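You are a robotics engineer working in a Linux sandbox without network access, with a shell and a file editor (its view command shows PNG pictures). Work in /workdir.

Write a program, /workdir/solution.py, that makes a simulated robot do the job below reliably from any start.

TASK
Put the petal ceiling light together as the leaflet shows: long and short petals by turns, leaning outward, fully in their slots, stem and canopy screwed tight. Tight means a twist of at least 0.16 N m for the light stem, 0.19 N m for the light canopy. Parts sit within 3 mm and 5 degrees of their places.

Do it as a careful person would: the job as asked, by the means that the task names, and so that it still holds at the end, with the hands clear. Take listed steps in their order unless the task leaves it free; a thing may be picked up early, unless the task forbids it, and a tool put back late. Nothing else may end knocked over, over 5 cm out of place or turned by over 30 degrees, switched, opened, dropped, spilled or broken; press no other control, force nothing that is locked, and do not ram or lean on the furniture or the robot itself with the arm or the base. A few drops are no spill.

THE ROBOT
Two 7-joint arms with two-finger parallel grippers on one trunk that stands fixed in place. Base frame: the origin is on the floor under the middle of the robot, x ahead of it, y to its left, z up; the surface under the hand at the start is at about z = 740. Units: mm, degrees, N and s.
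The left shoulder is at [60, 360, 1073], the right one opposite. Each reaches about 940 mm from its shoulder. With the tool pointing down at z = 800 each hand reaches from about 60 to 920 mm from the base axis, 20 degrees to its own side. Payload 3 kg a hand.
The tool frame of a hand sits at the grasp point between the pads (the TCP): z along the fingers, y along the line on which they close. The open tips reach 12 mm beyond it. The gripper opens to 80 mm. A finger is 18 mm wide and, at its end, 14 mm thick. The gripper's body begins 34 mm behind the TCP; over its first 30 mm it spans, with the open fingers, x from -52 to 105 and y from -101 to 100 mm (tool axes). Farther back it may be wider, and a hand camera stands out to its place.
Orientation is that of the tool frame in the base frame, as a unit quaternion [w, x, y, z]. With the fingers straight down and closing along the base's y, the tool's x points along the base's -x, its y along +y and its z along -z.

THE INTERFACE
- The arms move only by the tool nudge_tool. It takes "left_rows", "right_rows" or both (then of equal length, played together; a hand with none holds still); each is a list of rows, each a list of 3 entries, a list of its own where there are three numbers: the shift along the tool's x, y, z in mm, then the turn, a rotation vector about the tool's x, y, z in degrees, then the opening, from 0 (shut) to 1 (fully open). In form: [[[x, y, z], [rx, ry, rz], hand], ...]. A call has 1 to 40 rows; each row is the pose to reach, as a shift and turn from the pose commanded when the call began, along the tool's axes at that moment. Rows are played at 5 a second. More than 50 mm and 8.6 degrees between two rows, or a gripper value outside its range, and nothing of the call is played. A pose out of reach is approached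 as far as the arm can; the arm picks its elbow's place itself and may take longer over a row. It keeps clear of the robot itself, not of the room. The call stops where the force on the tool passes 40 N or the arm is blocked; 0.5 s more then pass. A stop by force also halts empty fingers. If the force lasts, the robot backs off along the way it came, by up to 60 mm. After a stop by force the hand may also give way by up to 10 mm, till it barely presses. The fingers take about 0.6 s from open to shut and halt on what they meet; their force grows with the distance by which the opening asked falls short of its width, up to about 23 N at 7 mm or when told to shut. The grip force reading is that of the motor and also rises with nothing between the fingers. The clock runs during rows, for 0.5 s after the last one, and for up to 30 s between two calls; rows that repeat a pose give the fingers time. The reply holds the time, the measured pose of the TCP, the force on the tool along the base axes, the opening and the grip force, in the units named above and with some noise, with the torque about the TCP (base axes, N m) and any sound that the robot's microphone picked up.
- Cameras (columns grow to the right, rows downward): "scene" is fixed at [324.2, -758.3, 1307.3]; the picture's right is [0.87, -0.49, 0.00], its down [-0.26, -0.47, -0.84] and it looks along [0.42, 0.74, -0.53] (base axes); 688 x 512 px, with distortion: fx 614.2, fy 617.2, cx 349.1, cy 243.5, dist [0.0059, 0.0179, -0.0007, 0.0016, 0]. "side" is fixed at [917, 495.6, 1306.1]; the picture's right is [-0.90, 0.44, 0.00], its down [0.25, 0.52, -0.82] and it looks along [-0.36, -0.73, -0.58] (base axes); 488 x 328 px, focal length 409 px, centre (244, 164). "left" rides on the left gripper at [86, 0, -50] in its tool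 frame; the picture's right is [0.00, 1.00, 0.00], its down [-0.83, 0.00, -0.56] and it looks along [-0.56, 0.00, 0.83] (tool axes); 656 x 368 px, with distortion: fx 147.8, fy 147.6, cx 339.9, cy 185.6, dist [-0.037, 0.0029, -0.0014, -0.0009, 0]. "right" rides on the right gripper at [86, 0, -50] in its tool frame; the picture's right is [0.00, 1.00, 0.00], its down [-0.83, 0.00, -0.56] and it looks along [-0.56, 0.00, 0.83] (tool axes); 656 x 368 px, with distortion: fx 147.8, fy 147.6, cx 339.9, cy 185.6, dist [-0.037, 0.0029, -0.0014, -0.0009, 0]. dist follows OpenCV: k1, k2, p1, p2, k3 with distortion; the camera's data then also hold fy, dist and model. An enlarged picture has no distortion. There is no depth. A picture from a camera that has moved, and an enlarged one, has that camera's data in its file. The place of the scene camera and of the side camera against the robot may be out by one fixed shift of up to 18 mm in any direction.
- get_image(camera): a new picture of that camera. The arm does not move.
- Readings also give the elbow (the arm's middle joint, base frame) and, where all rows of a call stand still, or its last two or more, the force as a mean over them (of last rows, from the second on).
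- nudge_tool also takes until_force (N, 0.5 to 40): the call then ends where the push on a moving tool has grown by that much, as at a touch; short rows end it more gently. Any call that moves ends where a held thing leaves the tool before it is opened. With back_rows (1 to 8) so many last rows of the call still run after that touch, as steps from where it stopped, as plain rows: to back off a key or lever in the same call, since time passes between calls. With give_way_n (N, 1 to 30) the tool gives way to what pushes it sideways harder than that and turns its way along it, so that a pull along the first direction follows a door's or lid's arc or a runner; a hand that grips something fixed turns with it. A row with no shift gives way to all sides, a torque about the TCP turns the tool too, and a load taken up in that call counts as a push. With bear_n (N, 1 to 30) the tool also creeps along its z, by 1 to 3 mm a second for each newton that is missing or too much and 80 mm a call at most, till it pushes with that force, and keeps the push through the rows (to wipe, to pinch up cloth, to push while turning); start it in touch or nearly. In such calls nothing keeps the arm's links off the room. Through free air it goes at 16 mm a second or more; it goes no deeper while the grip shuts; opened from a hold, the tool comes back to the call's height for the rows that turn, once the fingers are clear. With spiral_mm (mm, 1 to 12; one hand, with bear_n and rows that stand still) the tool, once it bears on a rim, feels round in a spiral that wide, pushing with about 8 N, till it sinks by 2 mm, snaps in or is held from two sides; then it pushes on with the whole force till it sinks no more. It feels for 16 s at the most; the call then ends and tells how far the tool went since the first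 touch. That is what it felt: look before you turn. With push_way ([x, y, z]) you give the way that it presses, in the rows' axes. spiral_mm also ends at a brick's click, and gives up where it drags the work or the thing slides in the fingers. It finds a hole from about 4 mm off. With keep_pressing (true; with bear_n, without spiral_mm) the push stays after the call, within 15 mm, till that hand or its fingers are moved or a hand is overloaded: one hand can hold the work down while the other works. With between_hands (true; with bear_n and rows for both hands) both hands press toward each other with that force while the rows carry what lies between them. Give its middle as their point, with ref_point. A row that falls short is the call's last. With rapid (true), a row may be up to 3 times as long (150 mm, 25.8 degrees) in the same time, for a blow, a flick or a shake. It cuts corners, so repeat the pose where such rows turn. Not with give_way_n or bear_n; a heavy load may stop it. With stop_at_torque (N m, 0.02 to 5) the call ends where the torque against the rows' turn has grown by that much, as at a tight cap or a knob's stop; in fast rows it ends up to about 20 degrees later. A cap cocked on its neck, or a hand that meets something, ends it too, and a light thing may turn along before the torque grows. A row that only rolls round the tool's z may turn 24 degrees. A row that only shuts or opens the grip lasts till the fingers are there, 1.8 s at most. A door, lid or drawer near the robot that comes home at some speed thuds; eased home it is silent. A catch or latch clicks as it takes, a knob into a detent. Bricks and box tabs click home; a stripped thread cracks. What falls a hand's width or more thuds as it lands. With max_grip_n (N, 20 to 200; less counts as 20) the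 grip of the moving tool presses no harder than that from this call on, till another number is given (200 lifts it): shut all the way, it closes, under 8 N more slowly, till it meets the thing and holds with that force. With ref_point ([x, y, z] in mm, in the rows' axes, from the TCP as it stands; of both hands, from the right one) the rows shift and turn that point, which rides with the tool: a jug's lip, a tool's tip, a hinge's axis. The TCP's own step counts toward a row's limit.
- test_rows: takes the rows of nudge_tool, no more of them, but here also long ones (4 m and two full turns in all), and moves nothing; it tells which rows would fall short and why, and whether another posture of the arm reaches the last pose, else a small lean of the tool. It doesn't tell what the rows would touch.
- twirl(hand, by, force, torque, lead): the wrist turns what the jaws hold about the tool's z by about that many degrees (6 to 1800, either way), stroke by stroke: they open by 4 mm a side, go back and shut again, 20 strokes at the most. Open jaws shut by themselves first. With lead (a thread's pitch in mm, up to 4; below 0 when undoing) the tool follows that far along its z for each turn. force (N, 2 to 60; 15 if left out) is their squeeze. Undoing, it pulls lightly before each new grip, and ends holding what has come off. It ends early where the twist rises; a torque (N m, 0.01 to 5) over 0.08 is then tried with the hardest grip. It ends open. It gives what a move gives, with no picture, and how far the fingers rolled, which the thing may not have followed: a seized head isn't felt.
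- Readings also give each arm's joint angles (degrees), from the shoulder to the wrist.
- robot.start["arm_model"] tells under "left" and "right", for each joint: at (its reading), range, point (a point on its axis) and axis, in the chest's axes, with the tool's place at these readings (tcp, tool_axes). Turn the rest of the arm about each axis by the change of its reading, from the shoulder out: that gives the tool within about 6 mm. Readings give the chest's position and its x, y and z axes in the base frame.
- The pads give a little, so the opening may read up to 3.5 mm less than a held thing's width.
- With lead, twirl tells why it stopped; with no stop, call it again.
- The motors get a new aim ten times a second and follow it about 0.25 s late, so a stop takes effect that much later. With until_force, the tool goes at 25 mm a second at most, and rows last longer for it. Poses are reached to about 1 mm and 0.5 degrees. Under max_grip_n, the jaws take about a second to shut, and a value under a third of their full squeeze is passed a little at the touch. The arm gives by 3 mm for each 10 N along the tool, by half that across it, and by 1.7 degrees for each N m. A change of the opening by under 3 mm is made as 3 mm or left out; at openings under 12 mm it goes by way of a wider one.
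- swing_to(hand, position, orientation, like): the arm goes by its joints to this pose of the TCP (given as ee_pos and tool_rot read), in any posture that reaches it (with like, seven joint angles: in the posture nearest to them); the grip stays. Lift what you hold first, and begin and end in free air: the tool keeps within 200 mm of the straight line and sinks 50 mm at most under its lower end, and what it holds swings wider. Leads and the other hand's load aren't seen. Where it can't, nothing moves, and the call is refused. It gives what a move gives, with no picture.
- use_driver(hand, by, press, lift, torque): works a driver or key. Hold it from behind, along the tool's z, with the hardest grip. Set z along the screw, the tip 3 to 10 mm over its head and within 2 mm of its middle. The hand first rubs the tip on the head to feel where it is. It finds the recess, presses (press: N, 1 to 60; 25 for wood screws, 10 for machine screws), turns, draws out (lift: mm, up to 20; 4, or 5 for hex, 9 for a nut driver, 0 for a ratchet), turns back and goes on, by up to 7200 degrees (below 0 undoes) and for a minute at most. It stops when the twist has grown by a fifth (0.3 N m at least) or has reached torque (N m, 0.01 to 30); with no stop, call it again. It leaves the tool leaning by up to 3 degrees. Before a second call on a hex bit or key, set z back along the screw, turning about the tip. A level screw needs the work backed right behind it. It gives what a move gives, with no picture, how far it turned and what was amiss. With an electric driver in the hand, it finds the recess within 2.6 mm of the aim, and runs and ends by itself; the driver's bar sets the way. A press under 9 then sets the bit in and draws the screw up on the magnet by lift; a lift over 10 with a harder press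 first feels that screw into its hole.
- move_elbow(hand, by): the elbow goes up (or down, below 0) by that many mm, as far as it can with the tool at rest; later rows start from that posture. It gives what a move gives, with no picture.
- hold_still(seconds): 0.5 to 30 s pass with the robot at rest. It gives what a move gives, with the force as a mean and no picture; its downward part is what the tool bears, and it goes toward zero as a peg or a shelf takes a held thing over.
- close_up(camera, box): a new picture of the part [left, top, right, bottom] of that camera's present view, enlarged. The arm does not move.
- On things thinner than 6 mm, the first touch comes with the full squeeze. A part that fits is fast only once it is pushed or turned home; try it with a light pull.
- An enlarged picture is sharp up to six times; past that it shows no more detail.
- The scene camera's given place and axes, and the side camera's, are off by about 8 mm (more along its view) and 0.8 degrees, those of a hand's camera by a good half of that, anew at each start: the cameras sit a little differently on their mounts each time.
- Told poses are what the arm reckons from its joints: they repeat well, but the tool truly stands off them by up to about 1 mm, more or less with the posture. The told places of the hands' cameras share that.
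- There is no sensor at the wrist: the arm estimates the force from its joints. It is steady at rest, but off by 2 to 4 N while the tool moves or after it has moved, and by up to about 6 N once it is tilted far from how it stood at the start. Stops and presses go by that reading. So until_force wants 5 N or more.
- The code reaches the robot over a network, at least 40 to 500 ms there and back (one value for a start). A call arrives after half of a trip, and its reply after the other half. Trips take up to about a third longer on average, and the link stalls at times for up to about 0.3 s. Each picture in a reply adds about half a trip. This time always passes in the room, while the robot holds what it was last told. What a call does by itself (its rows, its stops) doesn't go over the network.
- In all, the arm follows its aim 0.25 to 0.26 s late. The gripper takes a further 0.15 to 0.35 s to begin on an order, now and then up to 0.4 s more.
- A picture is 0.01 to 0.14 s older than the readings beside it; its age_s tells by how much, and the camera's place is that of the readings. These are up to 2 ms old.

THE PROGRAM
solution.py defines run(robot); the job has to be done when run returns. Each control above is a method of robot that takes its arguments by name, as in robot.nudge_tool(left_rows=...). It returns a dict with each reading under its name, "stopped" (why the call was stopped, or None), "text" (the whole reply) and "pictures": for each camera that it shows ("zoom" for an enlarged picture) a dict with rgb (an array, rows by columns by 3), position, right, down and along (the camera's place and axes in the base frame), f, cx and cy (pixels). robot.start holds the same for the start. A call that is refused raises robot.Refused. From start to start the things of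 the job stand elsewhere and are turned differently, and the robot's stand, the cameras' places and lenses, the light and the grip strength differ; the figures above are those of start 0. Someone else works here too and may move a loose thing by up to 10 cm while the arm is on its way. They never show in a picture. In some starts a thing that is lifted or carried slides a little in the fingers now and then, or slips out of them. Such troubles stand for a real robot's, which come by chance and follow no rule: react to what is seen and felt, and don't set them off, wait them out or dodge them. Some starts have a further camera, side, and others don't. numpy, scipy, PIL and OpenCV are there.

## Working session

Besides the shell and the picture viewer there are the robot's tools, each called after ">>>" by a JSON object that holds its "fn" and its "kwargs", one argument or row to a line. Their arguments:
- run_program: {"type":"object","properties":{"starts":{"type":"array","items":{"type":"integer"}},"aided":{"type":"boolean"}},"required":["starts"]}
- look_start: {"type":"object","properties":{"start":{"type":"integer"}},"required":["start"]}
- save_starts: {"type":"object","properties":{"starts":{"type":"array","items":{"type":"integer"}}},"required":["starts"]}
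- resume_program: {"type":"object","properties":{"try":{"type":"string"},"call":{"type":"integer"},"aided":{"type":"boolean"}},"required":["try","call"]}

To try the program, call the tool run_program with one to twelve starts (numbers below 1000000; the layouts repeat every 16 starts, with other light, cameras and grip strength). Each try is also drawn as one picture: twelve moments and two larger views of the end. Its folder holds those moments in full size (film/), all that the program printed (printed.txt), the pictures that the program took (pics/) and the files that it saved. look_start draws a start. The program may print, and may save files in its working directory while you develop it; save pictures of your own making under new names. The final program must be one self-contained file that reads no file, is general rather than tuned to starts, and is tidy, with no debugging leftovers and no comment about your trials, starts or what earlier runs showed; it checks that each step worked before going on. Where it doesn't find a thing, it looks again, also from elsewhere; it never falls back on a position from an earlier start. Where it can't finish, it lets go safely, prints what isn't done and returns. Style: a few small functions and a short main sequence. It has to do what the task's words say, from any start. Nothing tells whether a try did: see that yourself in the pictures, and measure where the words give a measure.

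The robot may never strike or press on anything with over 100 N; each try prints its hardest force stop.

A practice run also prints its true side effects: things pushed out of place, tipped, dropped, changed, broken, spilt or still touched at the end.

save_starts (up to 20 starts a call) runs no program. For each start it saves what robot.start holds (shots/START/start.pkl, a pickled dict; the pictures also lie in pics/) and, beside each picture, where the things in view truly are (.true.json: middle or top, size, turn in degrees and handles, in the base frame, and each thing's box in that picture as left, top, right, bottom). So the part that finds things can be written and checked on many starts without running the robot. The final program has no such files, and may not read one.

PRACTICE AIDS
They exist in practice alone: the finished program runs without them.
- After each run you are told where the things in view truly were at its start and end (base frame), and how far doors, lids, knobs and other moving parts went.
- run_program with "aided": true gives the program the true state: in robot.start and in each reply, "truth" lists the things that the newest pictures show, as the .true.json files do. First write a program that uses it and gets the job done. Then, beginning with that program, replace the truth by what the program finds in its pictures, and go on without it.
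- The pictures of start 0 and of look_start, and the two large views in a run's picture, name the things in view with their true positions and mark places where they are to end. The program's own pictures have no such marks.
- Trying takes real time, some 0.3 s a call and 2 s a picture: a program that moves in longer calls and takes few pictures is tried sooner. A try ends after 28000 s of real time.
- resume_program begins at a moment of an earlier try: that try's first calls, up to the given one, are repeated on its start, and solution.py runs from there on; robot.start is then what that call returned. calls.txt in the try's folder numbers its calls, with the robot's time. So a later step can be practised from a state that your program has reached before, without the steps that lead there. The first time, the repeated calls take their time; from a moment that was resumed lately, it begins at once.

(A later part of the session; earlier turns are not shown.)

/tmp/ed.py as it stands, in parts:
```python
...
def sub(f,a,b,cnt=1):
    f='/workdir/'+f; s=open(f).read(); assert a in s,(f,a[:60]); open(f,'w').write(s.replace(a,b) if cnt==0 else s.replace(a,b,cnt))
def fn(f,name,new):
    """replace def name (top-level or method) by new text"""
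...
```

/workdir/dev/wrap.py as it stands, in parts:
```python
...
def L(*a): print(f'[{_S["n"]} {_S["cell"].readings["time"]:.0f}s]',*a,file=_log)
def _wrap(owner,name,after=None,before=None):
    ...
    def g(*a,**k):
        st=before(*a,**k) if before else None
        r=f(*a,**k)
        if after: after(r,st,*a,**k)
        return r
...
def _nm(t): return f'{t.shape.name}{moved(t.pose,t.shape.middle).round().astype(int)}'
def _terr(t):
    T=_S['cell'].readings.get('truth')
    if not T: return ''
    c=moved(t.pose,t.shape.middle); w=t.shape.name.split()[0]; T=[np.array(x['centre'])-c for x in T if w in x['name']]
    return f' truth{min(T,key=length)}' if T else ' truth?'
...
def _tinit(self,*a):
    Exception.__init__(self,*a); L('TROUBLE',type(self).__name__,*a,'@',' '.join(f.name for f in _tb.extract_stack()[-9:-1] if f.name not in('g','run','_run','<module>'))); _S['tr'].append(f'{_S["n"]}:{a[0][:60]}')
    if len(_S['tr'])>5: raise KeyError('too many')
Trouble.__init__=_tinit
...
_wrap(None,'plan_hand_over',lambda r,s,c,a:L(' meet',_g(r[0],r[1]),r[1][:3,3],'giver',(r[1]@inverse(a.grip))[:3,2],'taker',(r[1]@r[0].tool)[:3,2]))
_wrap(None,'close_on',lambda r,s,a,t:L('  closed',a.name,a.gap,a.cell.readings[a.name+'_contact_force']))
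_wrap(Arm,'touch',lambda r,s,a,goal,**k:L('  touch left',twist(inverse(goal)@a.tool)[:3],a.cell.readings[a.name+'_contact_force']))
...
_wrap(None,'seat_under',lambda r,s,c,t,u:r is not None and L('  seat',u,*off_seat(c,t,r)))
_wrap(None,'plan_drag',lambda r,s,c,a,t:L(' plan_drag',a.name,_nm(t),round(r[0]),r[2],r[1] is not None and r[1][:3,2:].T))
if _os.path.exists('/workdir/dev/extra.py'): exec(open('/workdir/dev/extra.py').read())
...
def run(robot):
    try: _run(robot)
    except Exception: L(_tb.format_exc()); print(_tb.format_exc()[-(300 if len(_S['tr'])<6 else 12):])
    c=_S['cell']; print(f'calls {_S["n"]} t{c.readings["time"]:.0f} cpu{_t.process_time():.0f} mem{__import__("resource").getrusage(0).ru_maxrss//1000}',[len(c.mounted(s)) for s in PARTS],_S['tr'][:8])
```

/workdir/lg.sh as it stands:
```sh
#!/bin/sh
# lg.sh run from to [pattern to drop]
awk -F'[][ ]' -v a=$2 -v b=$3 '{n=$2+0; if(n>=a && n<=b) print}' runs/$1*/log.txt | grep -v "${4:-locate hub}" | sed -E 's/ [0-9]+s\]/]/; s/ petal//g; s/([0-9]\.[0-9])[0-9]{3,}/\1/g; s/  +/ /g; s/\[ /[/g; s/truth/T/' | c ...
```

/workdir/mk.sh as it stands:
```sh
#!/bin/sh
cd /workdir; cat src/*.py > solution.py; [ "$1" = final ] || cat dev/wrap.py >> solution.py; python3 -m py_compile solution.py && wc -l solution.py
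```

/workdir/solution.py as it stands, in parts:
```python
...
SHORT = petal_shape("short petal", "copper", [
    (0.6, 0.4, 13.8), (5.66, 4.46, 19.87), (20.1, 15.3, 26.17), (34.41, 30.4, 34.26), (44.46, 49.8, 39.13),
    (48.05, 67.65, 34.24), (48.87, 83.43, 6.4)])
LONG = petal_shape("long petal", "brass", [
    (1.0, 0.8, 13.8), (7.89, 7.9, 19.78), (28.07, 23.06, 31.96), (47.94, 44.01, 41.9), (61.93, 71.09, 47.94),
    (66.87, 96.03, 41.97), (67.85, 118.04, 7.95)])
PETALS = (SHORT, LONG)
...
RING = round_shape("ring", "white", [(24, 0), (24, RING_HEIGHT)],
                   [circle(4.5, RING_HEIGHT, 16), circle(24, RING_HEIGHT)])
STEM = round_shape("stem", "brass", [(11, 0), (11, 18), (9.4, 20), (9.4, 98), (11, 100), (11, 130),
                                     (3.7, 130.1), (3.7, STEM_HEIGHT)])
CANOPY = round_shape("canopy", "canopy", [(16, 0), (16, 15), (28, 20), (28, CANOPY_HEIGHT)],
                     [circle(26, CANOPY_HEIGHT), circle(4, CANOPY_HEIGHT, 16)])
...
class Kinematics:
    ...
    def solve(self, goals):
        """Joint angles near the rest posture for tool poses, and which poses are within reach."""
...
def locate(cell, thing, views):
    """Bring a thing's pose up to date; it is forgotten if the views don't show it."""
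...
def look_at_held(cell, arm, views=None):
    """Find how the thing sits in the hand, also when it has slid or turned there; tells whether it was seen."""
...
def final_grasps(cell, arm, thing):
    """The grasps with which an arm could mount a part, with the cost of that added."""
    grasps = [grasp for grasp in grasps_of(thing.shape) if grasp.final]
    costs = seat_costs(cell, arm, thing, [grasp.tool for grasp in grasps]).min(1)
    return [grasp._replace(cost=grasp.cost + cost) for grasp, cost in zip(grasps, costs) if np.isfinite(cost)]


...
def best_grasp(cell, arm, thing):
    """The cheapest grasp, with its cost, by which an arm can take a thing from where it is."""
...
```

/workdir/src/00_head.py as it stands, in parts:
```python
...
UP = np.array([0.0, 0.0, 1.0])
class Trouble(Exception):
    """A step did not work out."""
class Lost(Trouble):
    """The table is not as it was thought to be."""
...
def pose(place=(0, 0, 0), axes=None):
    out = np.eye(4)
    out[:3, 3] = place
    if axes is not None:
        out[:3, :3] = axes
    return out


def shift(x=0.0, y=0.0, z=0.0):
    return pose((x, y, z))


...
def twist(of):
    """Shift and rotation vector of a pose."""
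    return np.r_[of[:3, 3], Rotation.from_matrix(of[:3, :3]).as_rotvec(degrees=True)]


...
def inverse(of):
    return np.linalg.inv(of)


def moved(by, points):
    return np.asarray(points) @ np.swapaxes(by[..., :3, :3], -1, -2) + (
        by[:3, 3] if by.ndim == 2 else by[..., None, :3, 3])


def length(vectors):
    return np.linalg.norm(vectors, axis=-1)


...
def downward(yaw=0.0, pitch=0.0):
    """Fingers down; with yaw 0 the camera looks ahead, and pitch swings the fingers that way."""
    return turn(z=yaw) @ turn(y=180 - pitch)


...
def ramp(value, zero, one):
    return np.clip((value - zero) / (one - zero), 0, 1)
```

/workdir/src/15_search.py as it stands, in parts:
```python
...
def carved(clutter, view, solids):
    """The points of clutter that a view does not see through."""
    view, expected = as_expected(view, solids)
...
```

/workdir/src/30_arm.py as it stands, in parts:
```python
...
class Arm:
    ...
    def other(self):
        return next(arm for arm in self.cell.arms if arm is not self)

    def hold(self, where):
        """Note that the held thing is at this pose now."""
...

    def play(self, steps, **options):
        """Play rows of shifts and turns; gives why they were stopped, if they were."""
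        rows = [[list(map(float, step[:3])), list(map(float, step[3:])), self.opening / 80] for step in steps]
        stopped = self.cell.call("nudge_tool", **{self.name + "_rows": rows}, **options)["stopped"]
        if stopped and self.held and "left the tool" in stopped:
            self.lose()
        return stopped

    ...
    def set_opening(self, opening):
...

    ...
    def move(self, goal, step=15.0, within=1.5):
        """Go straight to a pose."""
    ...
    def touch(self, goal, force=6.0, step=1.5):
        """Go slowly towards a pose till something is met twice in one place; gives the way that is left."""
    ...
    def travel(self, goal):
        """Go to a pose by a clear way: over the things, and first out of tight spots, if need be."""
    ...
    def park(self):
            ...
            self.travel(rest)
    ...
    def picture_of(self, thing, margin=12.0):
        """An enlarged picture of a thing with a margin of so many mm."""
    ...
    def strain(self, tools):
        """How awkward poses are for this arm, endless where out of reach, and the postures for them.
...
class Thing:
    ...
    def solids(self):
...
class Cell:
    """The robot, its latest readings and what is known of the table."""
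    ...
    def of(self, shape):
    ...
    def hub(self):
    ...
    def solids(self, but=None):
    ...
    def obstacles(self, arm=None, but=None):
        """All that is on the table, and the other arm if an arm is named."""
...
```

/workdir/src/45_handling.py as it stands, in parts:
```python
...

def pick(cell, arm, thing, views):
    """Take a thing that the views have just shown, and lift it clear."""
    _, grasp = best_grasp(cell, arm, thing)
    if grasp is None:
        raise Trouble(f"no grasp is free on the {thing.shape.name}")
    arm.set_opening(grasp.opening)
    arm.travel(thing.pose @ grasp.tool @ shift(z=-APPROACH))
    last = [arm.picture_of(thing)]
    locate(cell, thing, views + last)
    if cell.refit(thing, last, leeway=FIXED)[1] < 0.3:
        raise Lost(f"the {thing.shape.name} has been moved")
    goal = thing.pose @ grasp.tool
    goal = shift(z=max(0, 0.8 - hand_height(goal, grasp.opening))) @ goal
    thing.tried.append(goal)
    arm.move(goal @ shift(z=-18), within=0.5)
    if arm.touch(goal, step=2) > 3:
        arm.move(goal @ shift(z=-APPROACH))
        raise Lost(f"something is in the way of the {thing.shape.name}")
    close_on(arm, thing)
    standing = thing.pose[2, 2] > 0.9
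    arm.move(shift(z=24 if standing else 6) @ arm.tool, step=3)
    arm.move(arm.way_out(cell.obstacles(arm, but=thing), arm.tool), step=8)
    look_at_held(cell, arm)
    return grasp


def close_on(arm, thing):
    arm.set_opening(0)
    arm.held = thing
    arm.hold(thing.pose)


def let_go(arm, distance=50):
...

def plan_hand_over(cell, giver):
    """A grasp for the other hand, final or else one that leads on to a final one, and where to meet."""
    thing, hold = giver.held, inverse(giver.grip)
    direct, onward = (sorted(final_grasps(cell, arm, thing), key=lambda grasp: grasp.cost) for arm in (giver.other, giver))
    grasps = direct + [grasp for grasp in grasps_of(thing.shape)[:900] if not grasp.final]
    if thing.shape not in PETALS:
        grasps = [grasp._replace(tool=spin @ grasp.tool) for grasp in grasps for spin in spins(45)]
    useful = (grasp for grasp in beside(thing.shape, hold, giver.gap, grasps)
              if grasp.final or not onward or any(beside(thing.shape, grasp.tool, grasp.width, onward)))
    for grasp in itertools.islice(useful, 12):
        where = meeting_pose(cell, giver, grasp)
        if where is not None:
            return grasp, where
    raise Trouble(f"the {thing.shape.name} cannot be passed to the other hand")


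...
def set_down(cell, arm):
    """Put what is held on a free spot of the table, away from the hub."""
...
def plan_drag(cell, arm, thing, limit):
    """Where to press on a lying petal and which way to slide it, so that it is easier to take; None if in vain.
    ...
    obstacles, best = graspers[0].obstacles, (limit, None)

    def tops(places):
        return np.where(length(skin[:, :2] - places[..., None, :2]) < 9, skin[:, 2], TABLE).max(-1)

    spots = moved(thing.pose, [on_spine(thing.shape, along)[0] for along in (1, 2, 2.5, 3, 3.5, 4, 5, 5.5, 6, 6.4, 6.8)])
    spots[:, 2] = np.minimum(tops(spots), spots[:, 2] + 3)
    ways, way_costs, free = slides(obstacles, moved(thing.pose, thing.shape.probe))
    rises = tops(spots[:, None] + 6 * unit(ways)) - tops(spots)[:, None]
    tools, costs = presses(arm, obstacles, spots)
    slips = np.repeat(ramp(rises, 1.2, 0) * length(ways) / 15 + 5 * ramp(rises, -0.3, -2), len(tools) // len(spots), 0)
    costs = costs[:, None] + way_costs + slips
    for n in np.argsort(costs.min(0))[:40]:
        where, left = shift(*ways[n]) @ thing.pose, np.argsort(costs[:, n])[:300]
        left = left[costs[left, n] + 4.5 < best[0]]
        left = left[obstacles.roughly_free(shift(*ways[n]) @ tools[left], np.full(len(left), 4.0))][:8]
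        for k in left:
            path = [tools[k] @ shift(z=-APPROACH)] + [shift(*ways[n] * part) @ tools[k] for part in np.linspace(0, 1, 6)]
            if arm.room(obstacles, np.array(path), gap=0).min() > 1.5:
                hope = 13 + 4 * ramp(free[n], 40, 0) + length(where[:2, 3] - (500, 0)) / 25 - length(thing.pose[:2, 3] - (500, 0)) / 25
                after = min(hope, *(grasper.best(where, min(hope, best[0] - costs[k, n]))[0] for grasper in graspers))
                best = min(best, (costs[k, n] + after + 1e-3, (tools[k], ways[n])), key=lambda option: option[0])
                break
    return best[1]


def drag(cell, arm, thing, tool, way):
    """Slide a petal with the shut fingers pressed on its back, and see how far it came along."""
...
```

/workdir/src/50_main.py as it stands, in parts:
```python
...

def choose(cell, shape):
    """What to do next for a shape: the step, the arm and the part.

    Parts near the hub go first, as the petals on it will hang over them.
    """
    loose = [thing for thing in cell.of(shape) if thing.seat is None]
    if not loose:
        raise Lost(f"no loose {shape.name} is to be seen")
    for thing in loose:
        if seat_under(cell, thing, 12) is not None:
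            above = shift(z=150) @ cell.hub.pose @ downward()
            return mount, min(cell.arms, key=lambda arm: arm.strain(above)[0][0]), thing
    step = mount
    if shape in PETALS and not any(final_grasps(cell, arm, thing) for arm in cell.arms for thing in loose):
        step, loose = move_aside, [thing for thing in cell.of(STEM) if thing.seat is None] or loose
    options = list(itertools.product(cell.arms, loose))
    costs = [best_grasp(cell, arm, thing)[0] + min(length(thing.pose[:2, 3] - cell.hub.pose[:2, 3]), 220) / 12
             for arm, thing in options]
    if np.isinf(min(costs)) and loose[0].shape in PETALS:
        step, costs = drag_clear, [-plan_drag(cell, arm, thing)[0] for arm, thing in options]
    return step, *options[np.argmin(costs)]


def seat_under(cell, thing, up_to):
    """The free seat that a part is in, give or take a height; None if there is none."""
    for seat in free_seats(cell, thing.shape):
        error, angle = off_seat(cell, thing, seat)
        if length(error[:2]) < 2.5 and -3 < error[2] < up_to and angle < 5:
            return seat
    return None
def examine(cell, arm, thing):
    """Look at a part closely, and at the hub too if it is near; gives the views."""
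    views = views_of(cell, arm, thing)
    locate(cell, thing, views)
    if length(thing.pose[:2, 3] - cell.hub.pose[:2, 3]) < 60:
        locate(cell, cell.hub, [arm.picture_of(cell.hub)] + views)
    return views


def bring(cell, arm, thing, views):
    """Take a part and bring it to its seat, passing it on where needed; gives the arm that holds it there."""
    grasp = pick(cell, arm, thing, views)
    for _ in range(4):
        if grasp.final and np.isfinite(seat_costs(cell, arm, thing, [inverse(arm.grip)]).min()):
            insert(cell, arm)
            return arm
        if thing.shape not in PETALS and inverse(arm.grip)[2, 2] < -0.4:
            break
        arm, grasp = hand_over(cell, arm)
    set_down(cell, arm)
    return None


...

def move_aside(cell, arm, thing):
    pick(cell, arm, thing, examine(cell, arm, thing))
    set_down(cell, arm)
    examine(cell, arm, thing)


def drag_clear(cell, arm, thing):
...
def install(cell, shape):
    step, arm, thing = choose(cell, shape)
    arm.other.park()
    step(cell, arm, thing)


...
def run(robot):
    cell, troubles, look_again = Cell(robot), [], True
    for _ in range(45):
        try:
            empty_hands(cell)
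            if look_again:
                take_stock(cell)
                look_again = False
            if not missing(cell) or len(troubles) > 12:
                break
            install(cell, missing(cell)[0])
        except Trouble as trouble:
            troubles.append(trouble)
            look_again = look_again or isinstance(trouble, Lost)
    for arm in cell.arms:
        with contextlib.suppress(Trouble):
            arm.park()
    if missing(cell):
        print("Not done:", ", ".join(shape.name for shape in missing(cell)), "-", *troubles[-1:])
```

View /workdir/v/a.png

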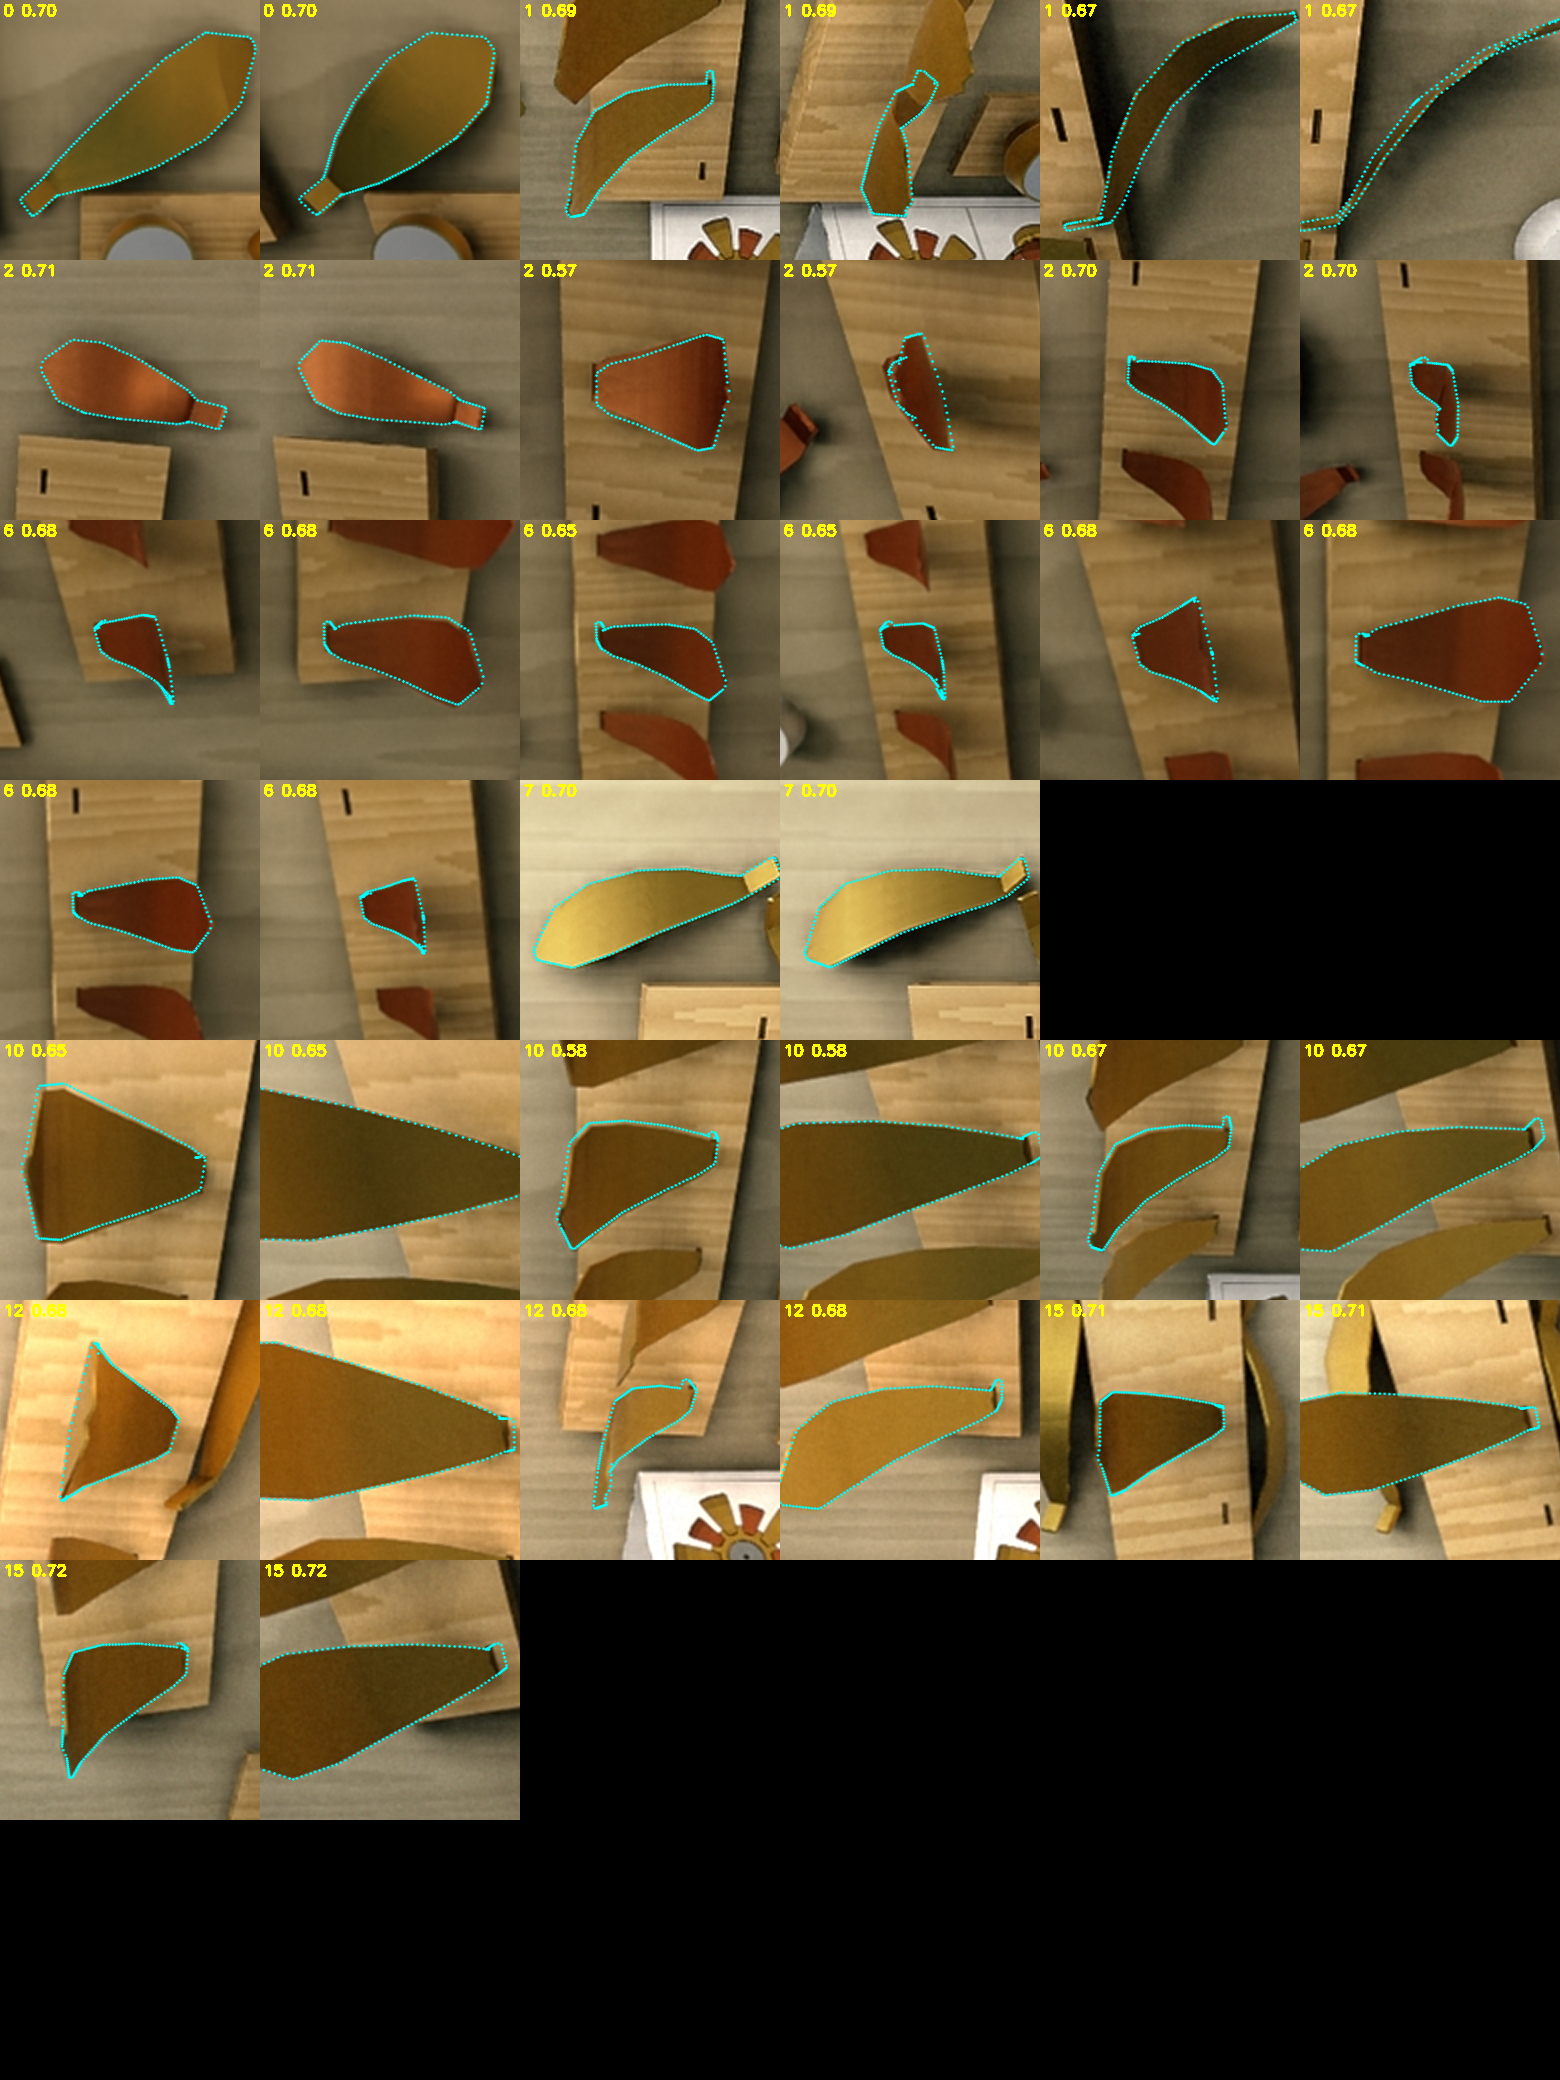

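```bash
cd /workdir/dev && cat > p.py <<'E'
from ed import *
sub('src/45_handling.py','''                hope = 13 + 4 * ramp(free[n], 40, 0) + length(where[:2, 3] - (500, 0)) / 25 - length(thing.pose[:2, 3] - (500, 0)) / 25
                after = min(hope, *(grasper.best(where, min(hope, best[0] - costs[k, n]))[0] for grasper in graspers))
                best = min(best, (costs[k, n] + after + 1e-3, (tools[k], ways[n])), key=lambda option: option[0])
''','''                after = min(prospects[n], best[0] - costs[k, n] + 1)
                for grasper in graspers:
                    after = grasper.best(where, after)[0]
                best = min(best, (costs[k, n] + after, (tools[k], ways[n])), key=lambda option: option[0])
''')
sub('src/45_handling.py','''    rises = tops(''','''    above = skin.mean(0) + 60 * UP + ways
    prospects = 2 * ramp(free, 25, 0) + 8 * ramp(obstacles.tree.query(above)[0], 115, 40) + length(above[:, :2] - (450, 0)) / 20
    prospects += 15 - np.median(prospects)
    rises = tops(''')
fn('src/45_handling.py','hand_over','''
def meet(cell, giver, grasp, where):
    """Hold the part out and bring the other hand up to it; tells whether it sits as was thought."""
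    thing, taker, views = giver.held, giver.other, []
    giver.travel(where @ inverse(giver.grip))
    look_at_held(cell, giver)
    taker.set_opening(grasp.opening)
    for aside, back in ((35, 115), (-35, 115), (0, 45), (0, 22)):
        if len(views) > 1 and length(((thing.pose - where) @ grasp.tool)[:3] * (0, 0, 60, 1)).max() > 18:
            return False
        (taker.move if back < 30 else taker.travel)(thing.pose @ grasp.tool @ shift(0, aside, -back))
        views.append(taker.picture_of(thing, back / 3))
        if len(views) > 1 and not look_at_held(cell, giver, views[-3:]):
            raise Trouble(f"the {thing.shape.name} is not seen in the {giver.name} hand")
    return True


def take_over(giver, grasp):
    thing, taker = giver.held, giver.other
    goal = thing.pose @ grasp.tool
    taker.move(goal @ shift(z=-18), within=0.5)
    taker.touch(goal, force=8, step=3)
    taker.set_opening(0)
    if taker.gap < max(0.6, grasp.width - 5):
        let_go(taker, 100)
        raise Trouble(f"the {taker.name} hand missed the {thing.shape.name}")
    taker.take(thing)
    let_go(giver)


def hand_over(cell, giver):
    """Pass the part to the other hand; gives that hand and its grasp."""
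    for _ in range(4):
        grasp, where = plan_hand_over(cell, giver)
        try:
            if meet(cell, giver, grasp, where):
                take_over(giver, grasp)
                giver.park()
                look_at_held(cell, giver.other)
                return giver.other, grasp
        except Trouble:
            if not giver.held:
                raise
            giver.shunned.append(where @ inverse(giver.grip))
        giver.other.park()
    raise Trouble(f"the {giver.held.shape.name} could not be passed on")
''')
fn('src/45_handling.py','close_on','')
sub('src/45_handling.py','    close_on(arm, thing)\n','    arm.set_opening(0)\n    arm.take(thing)\n')
sub('src/30_arm.py','''    def play(self''','''    def take(self, thing):
        self.held = thing
        self.hold(thing.pose)

    def play(self''')
sub('src/45_handling.py','''def pick(cell, arm, thing, views):
    """Take a thing that the views have just shown, and lift it clear."""
    _, grasp = best_grasp(cell, arm, thing)
    if grasp is None:
        raise Trouble(f"no grasp is free on the {thing.shape.name}")
''','''def pick(cell, arm, thing, views):
    """Take a thing that the views have just shown and lift it clear; gives the grasp.

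    A petal that lies awkwardly is only slid to a better place; then there is no grasp.
    """
    cost, grasp = best_grasp(cell, arm, thing)
    lying = thing.shape in PETALS and thing.pose[2, 2] < 0.9
    plan = plan_drag(cell, arm, thing, cost) if lying and cost > AWKWARD else None
    if plan:
        return drag(cell, arm, thing, *plan)
    if grasp is None:
        raise Trouble(f"no grasp is free on the {thing.shape.name}")
''')
sub('src/00_head.py','UP = ','AWKWARD = 8.0\nUP = ')
fn('src/50_main.py','choose','''
def choose(cell, shape):
    """What to do next for a shape: the step, the arm and the part.

    Parts near the hub go first, as the petals on it will hang over them.
    """
    loose = [thing for thing in cell.of(shape) if thing.seat is None]
    if not loose:
        raise Lost(f"no loose {shape.name} is to be seen")
    for thing in loose:
        if seat_under(cell, thing, 12) is not None:
            above = shift(z=150) @ cell.hub.pose @ downward()
            return mount, min(cell.arms, key=lambda arm: arm.strain(above)[0][0] + thing.attempts[arm]), thing
    step = mount
    if shape in PETALS and not any(final_grasps(cell, arm, thing) for arm in cell.arms for thing in loose):
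        step, loose = move_aside, [min((thing for thing in cell.things if thing.shape in PARTS and thing.seat is None),
                                       key=lambda thing: hub_distance(cell, thing) + 40 * thing.attempts.total())]

    def effort(arm, thing):
        reach = length(thing.pose[:2, 3] - arm.kinematics.points[0, :2])
        return (min(best_grasp(cell, arm, thing)[0], 7 + reach / 100) + min(hub_distance(cell, thing), 200) / 12 +
                thing.attempts[arm])

    return step, *min(itertools.product(cell.arms, loose), key=lambda option: effort(*option))


def hub_distance(cell, thing):
    return length((moved(thing.pose, thing.shape.middle) - cell.hub.pose[:3, 3])[:2])
''')
sub('src/50_main.py','''        locate(cell, cell.hub, [arm.picture_of(cell.hub)] + views)
    return views
''','''        locate(cell, cell.hub, [arm.picture_of(cell.hub)] + views)
    for view in views:
        cell.clutter = carved(cell.clutter, view, cell.solids())
    return views
''')
sub('src/50_main.py','''    grasp = pick(cell, arm, thing, views)
    for _ in range(4):
''','''    grasp = pick(cell, arm, thing, views)
    if grasp is None:
        return None
    for _ in range(4):
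''')
fn('src/50_main.py','move_aside','''
def move_aside(cell, arm, thing):
    if pick(cell, arm, thing, examine(cell, arm, thing)):
        set_down(cell, arm)
        examine(cell, arm, thing)
''')
fn('src/50_main.py','drag_clear','')
sub('src/50_main.py','''    arm.other.park()
    step(cell''','''    thing.attempts[arm] += 1
    arm.other.park()
    step(cell''')
sub('src/50_main.py','troubles.append(trouble)','troubles.append(str(trouble))')
sub('src/50_main.py','range(45)','range(60)')
# wrapper
sub('dev/wrap.py',"_wrap(None,'close_on',lambda r,s,a,t:","_wrap(Arm,'take',lambda r,s,a,t:")
sub('dev/wrap.py',"""lambda r,s,c,a,t:L(' plan_drag',a.name,_nm(t),round(r[0]),r[2],r[1] is not None and r[1][:3,2:].T))""","""lambda r,s,c,a,t,lim:L(' plan_drag',a.name,_nm(t),f'{lim:.1f}',t.pose[2,:3].round(2).tolist(),*([r[1],'at',moved(inverse(t.pose),r[0][:3,3]),r[0][:3,2]] if r else [None])))
_wrap(None,'drag',lambda r,P,c,a,t,*k:L('  dragged',moved(t.pose,t.shape.middle)-moved(P,t.shape.middle),f's{_S["sup"]:.2f}'+_terr(t)),lambda c,a,t,*k:t.pose)""")
sub('dev/wrap.py',"""    if len(_S['tr'])>5""","""    if 'falls short' in a[0]:
        m=next(x for x in _S['cell'].arms if x.name in a[0]); g=m.shunned[-1]; L('   short',g[:3,3],g[:3,2],twist(inverse(m.tool)@g),m.joints,m.kinematics.solve(g)[0][0],[l for l in _S['cell'].readings['text'].split('\\n') if not l.startswith(('left_','right_','time','chest'))])
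    if len(_S['tr'])>7""")
sub('dev/wrap.py',"len(_S['tr'])<6","len(_S['tr'])<8")
E
python3 p.py; cd ..; cat > dev/extra.py <<'E'
PARTS={RING:1,STEM:1,CANOPY:1}
_id=identify
def identify(cell,views):
    PARTS.update({SHORT:5,LONG:5}); _id(cell,views); del PARTS[SHORT],PARTS[LONG]
_tw=Cell.call
def _c2(cell,control,**k):
    r=_tw(cell,control,**k)
    if control=='twirl': L('   twirl',k,[l for l in r['text'].split('\n') if not l.startswith(('left_','right_','time','chest'))],r[k['hand']+'_ee_pos'])
    return r
Cell.call=_c2
E
./mk.sh; grep -n "class Grasper" -B3 -A3 solution.py | head; python3 -m pyflakes solution.py 2>/dev/null | head
```

```text
1976 solution.py
1360-            all(hand_room(grasp.tool @ shift(z=-back), grasp.opening, points, 5) > 4.5 for back in (0, 25, 50, 100)))
1361-
1362-
1363:class Grasper:
1364-    """Chooses how an arm can take a thing."""
1365-
1366-    def __init__(self, cell, arm, thing):
```

>>> {"fn": "run_program", "kwargs": {
  "starts": [33,35,36,38],
  "aided": true
}}

```text
start 33: the program ran to its end; ended at 1079 s after 291 calls; force stops 0; side effects: none; picture: runs/020_start33/film.png
truly, at the start (base frame, mm): ceiling light hub middle [597.0, -24.0, 772.0], turned -98.0 degrees; long brass petal middle [519.0, -331.0, 746.0], turned 97.0 degrees; long brass petal middle [673.0, -198.0, 767.0], turned -171.0 degrees; long brass petal middle [735.0, -292.0, 813.0], turned -90.0 degrees; long brass petal middle [797.0, -292.0, 813.0], turned -90.0 degrees; long brass petal middle [782.0, -443.0, 746.0], turned 56.0 degrees; short copper petal middle [803.0, 180.0, 797.0], turned 98.0 degrees; short copper petal middle [742.0, 171.0, 797.0], turned 98.0 degrees; short copper petal middle [681.0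, 162.0, 797.0], turned 98.0 degrees; short copper petal middle [740.0, 41.0, 748.0], turned 120.0 degrees; short copper petal middle [552.0, 163.0, 773.0], turned -54.0 degrees; opal light ring middle [733.0, -103.0, 755.0], turned -4.0 degrees; light stem middle [840.0, -80.0, 817.0], turned 90.0 degrees; light canopy middle [840.0, -160.0, 766.0], turned 90.0 degrees; copper petal block middle [680.0, 164.0, 751.0], turned 98.0 degrees; brass petal block middle [735.0, -285.0, 751.0], turned -90.0 degrees
truly, at the end (base frame, mm): ceiling light hub middle [596.0, -26.0, 772.0], turned -119.0 degrees; long brass petal middle [519.0, -331.0, 746.0], turned 97.0 degrees; long brass petal middle [673.0, -198.0, 767.0], turned -171.0 degrees; long brass petal middle [735.0, -292.0, 813.0], turned -90.0 degrees; long brass petal middle [797.0, -292.0, 813.0], turned -90.0 degrees; long brass petal middle [782.0, -443.0, 746.0], turned 56.0 degrees; short copper petal middle [803.0, 180.0, 797.0], turned 98.0 degrees; short copper petal middle [742.0, 171.0, 797.0], turned 98.0 degrees; short copper petal middle [681.0, 162.0, 797.0], turned 98.0 degrees; short copper petal middle [740.0, 41.0, 748.0], turned 120.0 degrees; short copper petal middle [552.0, 163.0, 773.0], turned -54.0 degrees; opal light ring middle [596.0, -25.0, 781.0], turned -22.0 degrees; light stem middle [596.0, -26.0, 865.0], turned -133.0 degrees; light canopy middle [596.0, -26.0, 944.0], turned -130.0 degrees
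calls 291 t1079 cpu120 mem340 [1, 1, 1] ['121:the right arm falls short']

start 35: the program ran to its end; ended at 1094 s after 282 calls; force stops 0; side effects: none; picture: runs/020_start35/film.png
truly, at the start (base frame, mm): ceiling light hub middle [688.0, -16.0, 772.0], turned -91.0 degrees; long brass petal middle [548.0, -193.0, 746.0], turned 83.0 degrees; long brass petal middle [668.0, -166.0, 746.0], turned 10.0 degrees; long brass petal middle [711.0, -274.0, 813.0], turned -88.0 degrees; long brass petal middle [773.0, -271.0, 813.0], turned -88.0 degrees; long brass petal middle [835.0, -269.0, 813.0], turned -88.0 degrees; short copper petal middle [807.0, 230.0, 773.0], turned -120.0 degrees; short copper petal middle [735.0, 75.0, 748.0], turned -36.0 degrees; short copper petal middle [717.0, 216.0, 797.0], turned 84.0 degrees; short copper petal middle [655.0, 222.0, 797.0], turned 84.0 degrees; short copper petal middle [591.0, 283.0, 751.0], turned 52.0 degrees; opal light ring middle [575.0, 44.0, 755.0], turned 65.0 degrees; light stem middle [840.0, -30.0, 817.0], turned 90.0 degrees; light canopy middle [821.0, -122.0, 766.0], turned -135.0 degrees; brass petal block middle [711.0, -266.0, 751.0], turned -88.0 degrees; miniature lamp middle [685.0, 325.0, 757.0], turned -94.0 degrees
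truly, at the end (base frame, mm): ceiling light hub middle [689.0, -15.0, 772.0], turned -104.0 degrees; long brass petal middle [548.0, -193.0, 746.0], turned 83.0 degrees; long brass petal middle [668.0, -166.0, 746.0], turned 10.0 degrees; long brass petal middle [711.0, -274.0, 813.0], turned -88.0 degrees; long brass petal middle [773.0, -271.0, 813.0], turned -88.0 degrees; long brass petal middle [835.0, -269.0, 813.0], turned -88.0 degrees; short copper petal middle [807.0, 230.0, 773.0], turned -120.0 degrees; short copper petal middle [735.0, 75.0, 748.0], turned -36.0 degrees; short copper petal middle [717.0, 216.0, 797.0], turned 84.0 degrees; short copper petal middle [655.0, 222.0, 797.0], turned 84.0 degrees; short copper petal middle [591.0, 283.0, 751.0], turned 52.0 degrees; opal light ring middle [690.0, -14.0, 781.0], turned -107.0 degrees; light stem middle [689.0, -15.0, 865.0], turned 33.0 degrees; light canopy middle [689.0, -15.0, 944.0], turned 27.0 degrees
calls 282 t1094 cpu121 mem384 [1, 1, 1] []

start 36: the program ran to its end; ended at 719 s after 215 calls; force stops 0; side effects: none; picture: runs/020_start36/film.png
truly, at the start (base frame, mm): ceiling light hub middle [516.0, -128.0, 772.0], turned 106.0 degrees; long brass petal middle [384.0, -315.0, 746.0], turned -52.0 degrees; long brass petal middle [623.0, -392.0, 813.0], turned -90.0 degrees; long brass petal middle [669.0, -240.0, 756.0], turned 100.0 degrees; long brass petal middle [747.0, -392.0, 813.0], turned -90.0 degrees; long brass petal middle [809.0, -392.0, 813.0], turned -90.0 degrees; short copper petal middle [833.0, 104.0, 748.0], turned 109.0 degrees; short copper petal middle [661.0, -81.0, 746.0], turned -12.0 degrees; short copper petal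 middle [685.0, 22.0, 797.0], turned 90.0 degrees; short copper petal middle [623.0, 22.0, 797.0], turned 90.0 degrees; short copper petal middle [398.0, 52.0, 746.0], turned -83.0 degrees; opal light ring middle [671.0, -134.0, 755.0], turned -17.0 degrees; light stem middle [795.0, -163.0, 817.0], turned 90.0 degrees; light canopy middle [795.0, -243.0, 766.0], turned 90.0 degrees; miniature lamp middle [635.0, 175.0, 757.0], turned -94.0 degrees; miniature plant middle [705.0, 165.0, 764.0], turned -83.0 degrees
truly, at the end (base frame, mm): ceiling light hub middle [514.0, -128.0, 772.0], turned 89.0 degrees; long brass petal middle [384.0, -315.0, 746.0], turned -52.0 degrees; long brass petal middle [623.0, -392.0, 813.0], turned -90.0 degrees; long brass petal middle [669.0, -240.0, 756.0], turned 100.0 degrees; long brass petal middle [747.0, -392.0, 813.0], turned -90.0 degrees; long brass petal middle [809.0, -392.0, 813.0], turned -90.0 degrees; short copper petal middle [833.0, 104.0, 748.0], turned 109.0 degrees; short copper petal middle [661.0, -81.0, 746.0], turned -12.0 degrees; short copper petal middle [685.0, 22.0, 797.0], turned 90.0 degrees; short copper petal middle [623.0, 22.0, 797.0], turned 90.0 degrees; short copper petal middle [398.0, 52.0, 746.0], turned -83.0 degrees; opal light ring middle [515.0, -128.0, 781.0], turned -150.0 degrees; light stem middle [514.0, -128.0, 865.0], turned 41.0 degrees; light canopy middle [514.0, -128.0, 944.0], turned 79.0 degrees
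calls 215 t718 cpu102 mem386 [1, 1, 1] []

start 38: the program ran to its end; ended at 1218 s after 478 calls; force stops 0; side effects: none; picture: runs/020_start38/film.png
truly, at the start (base frame, mm): ceiling light hub middle [361.0, -302.0, 772.0], turned -71.0 degrees; long brass petal middle [472.0, -326.0, 753.0], turned -107.0 degrees; long brass petal middle [515.0, -266.0, 813.0], turned -75.0 degrees; long brass petal middle [575.0, -251.0, 813.0], turned -75.0 degrees; long brass petal middle [635.0, -432.0, 746.0], turned -50.0 degrees; long brass petal middle [695.0, -220.0, 813.0], turned -75.0 degrees; short copper petal middle [735.0, 119.0, 797.0], turned 93.0 degrees; short copper petal middle [673.0, 115.0, 797.0], turned 93.0 degrees; short copper petal middle [611.0, 111.0, 797.0], turned 93.0 degrees; short copper petal middle [549.0, 108.0, 797.0], turned 93.0 degrees; short copper petal middle [547.0, -37.0, 746.0], turned -24.0 degrees; opal light ring middle [690.0, -14.0, 755.0], turned 144.0 degrees; light stem middle [785.0, -102.0, 817.0], turned 91.0 degrees; light canopy middle [797.0, -175.0, 766.0], turned -174.0 degrees; brass petal block middle [573.0, -243.0, 751.0], turned -75.0 degrees; copper petal block middle [611.0, 114.0, 751.0], turned 93.0 degrees
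truly, at the end (base frame, mm): ceiling light hub middle [362.0, -300.0, 772.0], turned -79.0 degrees; long brass petal middle [472.0, -326.0, 753.0], turned -107.0 degrees; long brass petal middle [515.0, -266.0, 813.0], turned -75.0 degrees; long brass petal middle [575.0, -251.0, 813.0], turned -75.0 degrees; long brass petal middle [635.0, -432.0, 746.0], turned -50.0 degrees; long brass petal middle [695.0, -220.0, 813.0], turned -75.0 degrees; short copper petal middle [735.0, 119.0, 797.0], turned 93.0 degrees; short copper petal middle [673.0, 115.0, 797.0], turned 93.0 degrees; short copper petal middle [611.0, 111.0, 797.0], turned 93.0 degrees; short copper petal middle [549.0, 108.0, 797.0], turned 93.0 degrees; short copper petal middle [547.0, -37.0, 746.0], turned -24.0 degrees; opal light ring middle [362.0, -300.0, 781.0], turned 3.0 degrees; light stem middle [362.0, -300.0, 865.0], turned -96.0 degrees; light canopy middle [741.0, -358.0, 758.0], turned -154.0 degrees; miniature orange cushion middle [555.0, 450.0, 753.0], turned -92.0 degrees
 'too many'

calls 478 t1218 cpu172 mem356 [1, 1, 0] ['302:the canopy cannot be looked at', '327:the canopy cannot be looked at', '352:the canopy cannot be looked at', '374:the canopy cannot be looked at', '400:the canopy cannot be looked at', '426:the canopy cannot be looked at', '452:the canopy cannot be looked at', '478:the canopy cannot be looked at']
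```

```bash
cd /workdir; ./lg.sh 020_start33 100 300 "locate\|lined\|held" 250 | cut -c1-260| head -60
```

```text
[102] touch left [-0.2 -0.4 -6.6] [2.4, 0.4, 2.4]
[102] inserted [-0.1 0.5 0.6] 0.1 -45.0
[109] seat 1.5 [-0.1 0.7 0.1] 0.2
[109] done [('ri', 1), ('st', 0), ('ca', 0)] cpu85
[109] INSTALL stem
[109] chose mount stem[838 -79 819] right
[114] grasp w22/36@119 tilt15 c1.0 5.8
[121] TROUBLE Trouble the right arm falls short @ install mount bring pick move
[121] short [836.9 -74.3 884.4] [0.2 -0.2 -1. ] [-1.1 4. 1.3 1. 0. 2.4] [26.1 75.8 -10.4 25.4 -4.6 74.8 75.9] [25. 71.2 -4.7 44. -10.9 73. 82.2] ['right hand out of reach, approached as far as the arm can: row 1 (row 1: the arm is stretched; short by
[121] INSTALL stem
[121] chose mount stem[840 -78 817] right
[125] grasp w22/36@119 tilt15 c1.0 8.9
[132] touch left [0.4 -0.1 -1. ] [-0.2, 0.1, 1.8]
[133] closed right 21.4 [-0.4, 0.0, 1.5]
[137] set_down stem[845 -79 966]
[141] touch left [-0.8 0. -2.3] [-0.9, 1.2, 4.1]
[144] done [('ri', 1), ('st', 0), ('ca', 0)] cpu100
[144] INSTALL stem
[144] chose mount stem[400 280 805] left
[152] grasp Fw22/36@119 tilt2 c0.0 1.3
[157] touch left [-0.6 0.1 0.1] [-0.5, -0.9, 1.4]
[158] closed left 21.8 [-0.3, -1.1, 1.5]
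[172] touch left [-1.4 -0.3 -12.4] [0.9, 2.9, 0.7]
[172] inserted [0.6 0.6 6.4] 0.3 -30.0
[173] note twirl fingers rolled: 900.0 strokes: 6
[173] twirl {'hand': 'left', 'by': 900, 'force': 10, 'torque': 0.07, 'lead': 1.25} ['fingers rolled: 900.0', 'strokes: 6'] [596.3, -24.6, 919.8]
[174] note twirl fingers rolled: 840.0 strokes: 10
[174] twirl {'hand': 'left', 'by': 900, 'force': 10, 'torque': 0.07, 'lead': 1.25} ['fingers rolled: 840.0', 'strokes: 10'] [596.7, -24.6, 918.3]
[175] stop twirl [] the twist at the wrist rose to the torque asked for
[175] note twirl fingers rolled: 415.0 strokes: 8
[175] twirl {'hand': 'left', 'by': 900, 'force': 10, 'torque': 0.07, 'lead': 1.25} ['fingers rolled: 415.0', 'strokes: 8', 'stopped: the twist at the wrist rose to the torque asked for'] [596.3, -25.0, 917.8]
[182] seat 1.5 [-0.1 -0.3 0. ] 0.2
[195] hub_follows (7,) True [-0.8 -0.3 -0.1 0. 0. 4.9] [595.4 -24.5 914.6] [-0.17, -0.02, 0.39]
[200] hub_follows (5, 8.0) True [0.1 0.1 -0. 0. 0. -0.7] [595.3 -25.9 914.5] [-0.21, 0.05, 0.41]
[203] done [('ri', 1), ('st', 1), ('ca', 0)] cpu107
[203] INSTALL canopy
[203] chose mount canopy[839 -159 766] right
[211] grasp w56/70@29 tilt15 c1.0 5.6
[218] touch left [-0.6 -0.2 0.1] [-1.0, 0.9, 1.0]
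[219] closed right 54.7 [-0.1, 0.8, 1.1]
[222] set_down canopy[841 -156 921]
[228] touch left [1.7 -0.3 -6.8] [0.5, 0.5, 2.6]
[230] done [('ri', 1), ('st', 1), ('ca', 0)] cpu113
[230] INSTALL canopy
[230] chose mount canopy[400 280 759] left
[238] grasp Fw56/70@29 tilt0 c0.0 1.3
[245] touch left [0.3 -0.2 0. ] [-0.4, 0.0, 1.4]
[246] closed left 55.7 [-0.6, 1.0, 2.5]
[261] touch left [0.5 -0.2 -11. ] [-0.6, -0.8, 0.6]
[261] inserted [-0.2 0.6 5. ] 0.1 90.0
[262] note twirl fingers rolled: 445.0 strokes: 10
[262] twirl {'hand': 'left', 'by': 900, 'force': 10, 'torque': 0.07, 'lead': 1.25} ['fingers rolled: 445.0', 'strokes: 10'] [595.6, -25.3, 959.4]
[263] note twirl fingers rolled: 407.0 strokes: 10
[263] twirl {'hand': 'left', 'by': 900, 'force': 10, 'torque': 0.07, 'lead': 1.25} ['fingers rolled: 407.0', 'strokes: 10'] [595.3, -25.3, 958.5]
[264] note twirl fingers rolled: 518.0 strokes: 8
[264] twirl {'hand': 'left', 'by': 900, 'force': 10, 'torque': 0.07, 'lead': 1.25} ['fingers rolled: 518.0', 'strokes: 8'] [595.4, -25.3, 957.0]
[265] stop twirl [] the twist at the wrist rose to the torque asked for
[265] note twirl fingers rolled: 41.0 strokes: 2
[265] twirl {'hand': 'left', 'by': 900, 'force': 10, 'torque': 0.07, 'lead': 1.25} ['fingers rolled: 41.0', 'strokes: 2', 'stopped: the twist at the wrist rose to the torque asked for'] [594.7, -24.8, 956.8]
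[272] seat 1.5 [-0.4 -0.5 0.4] 1.5
```

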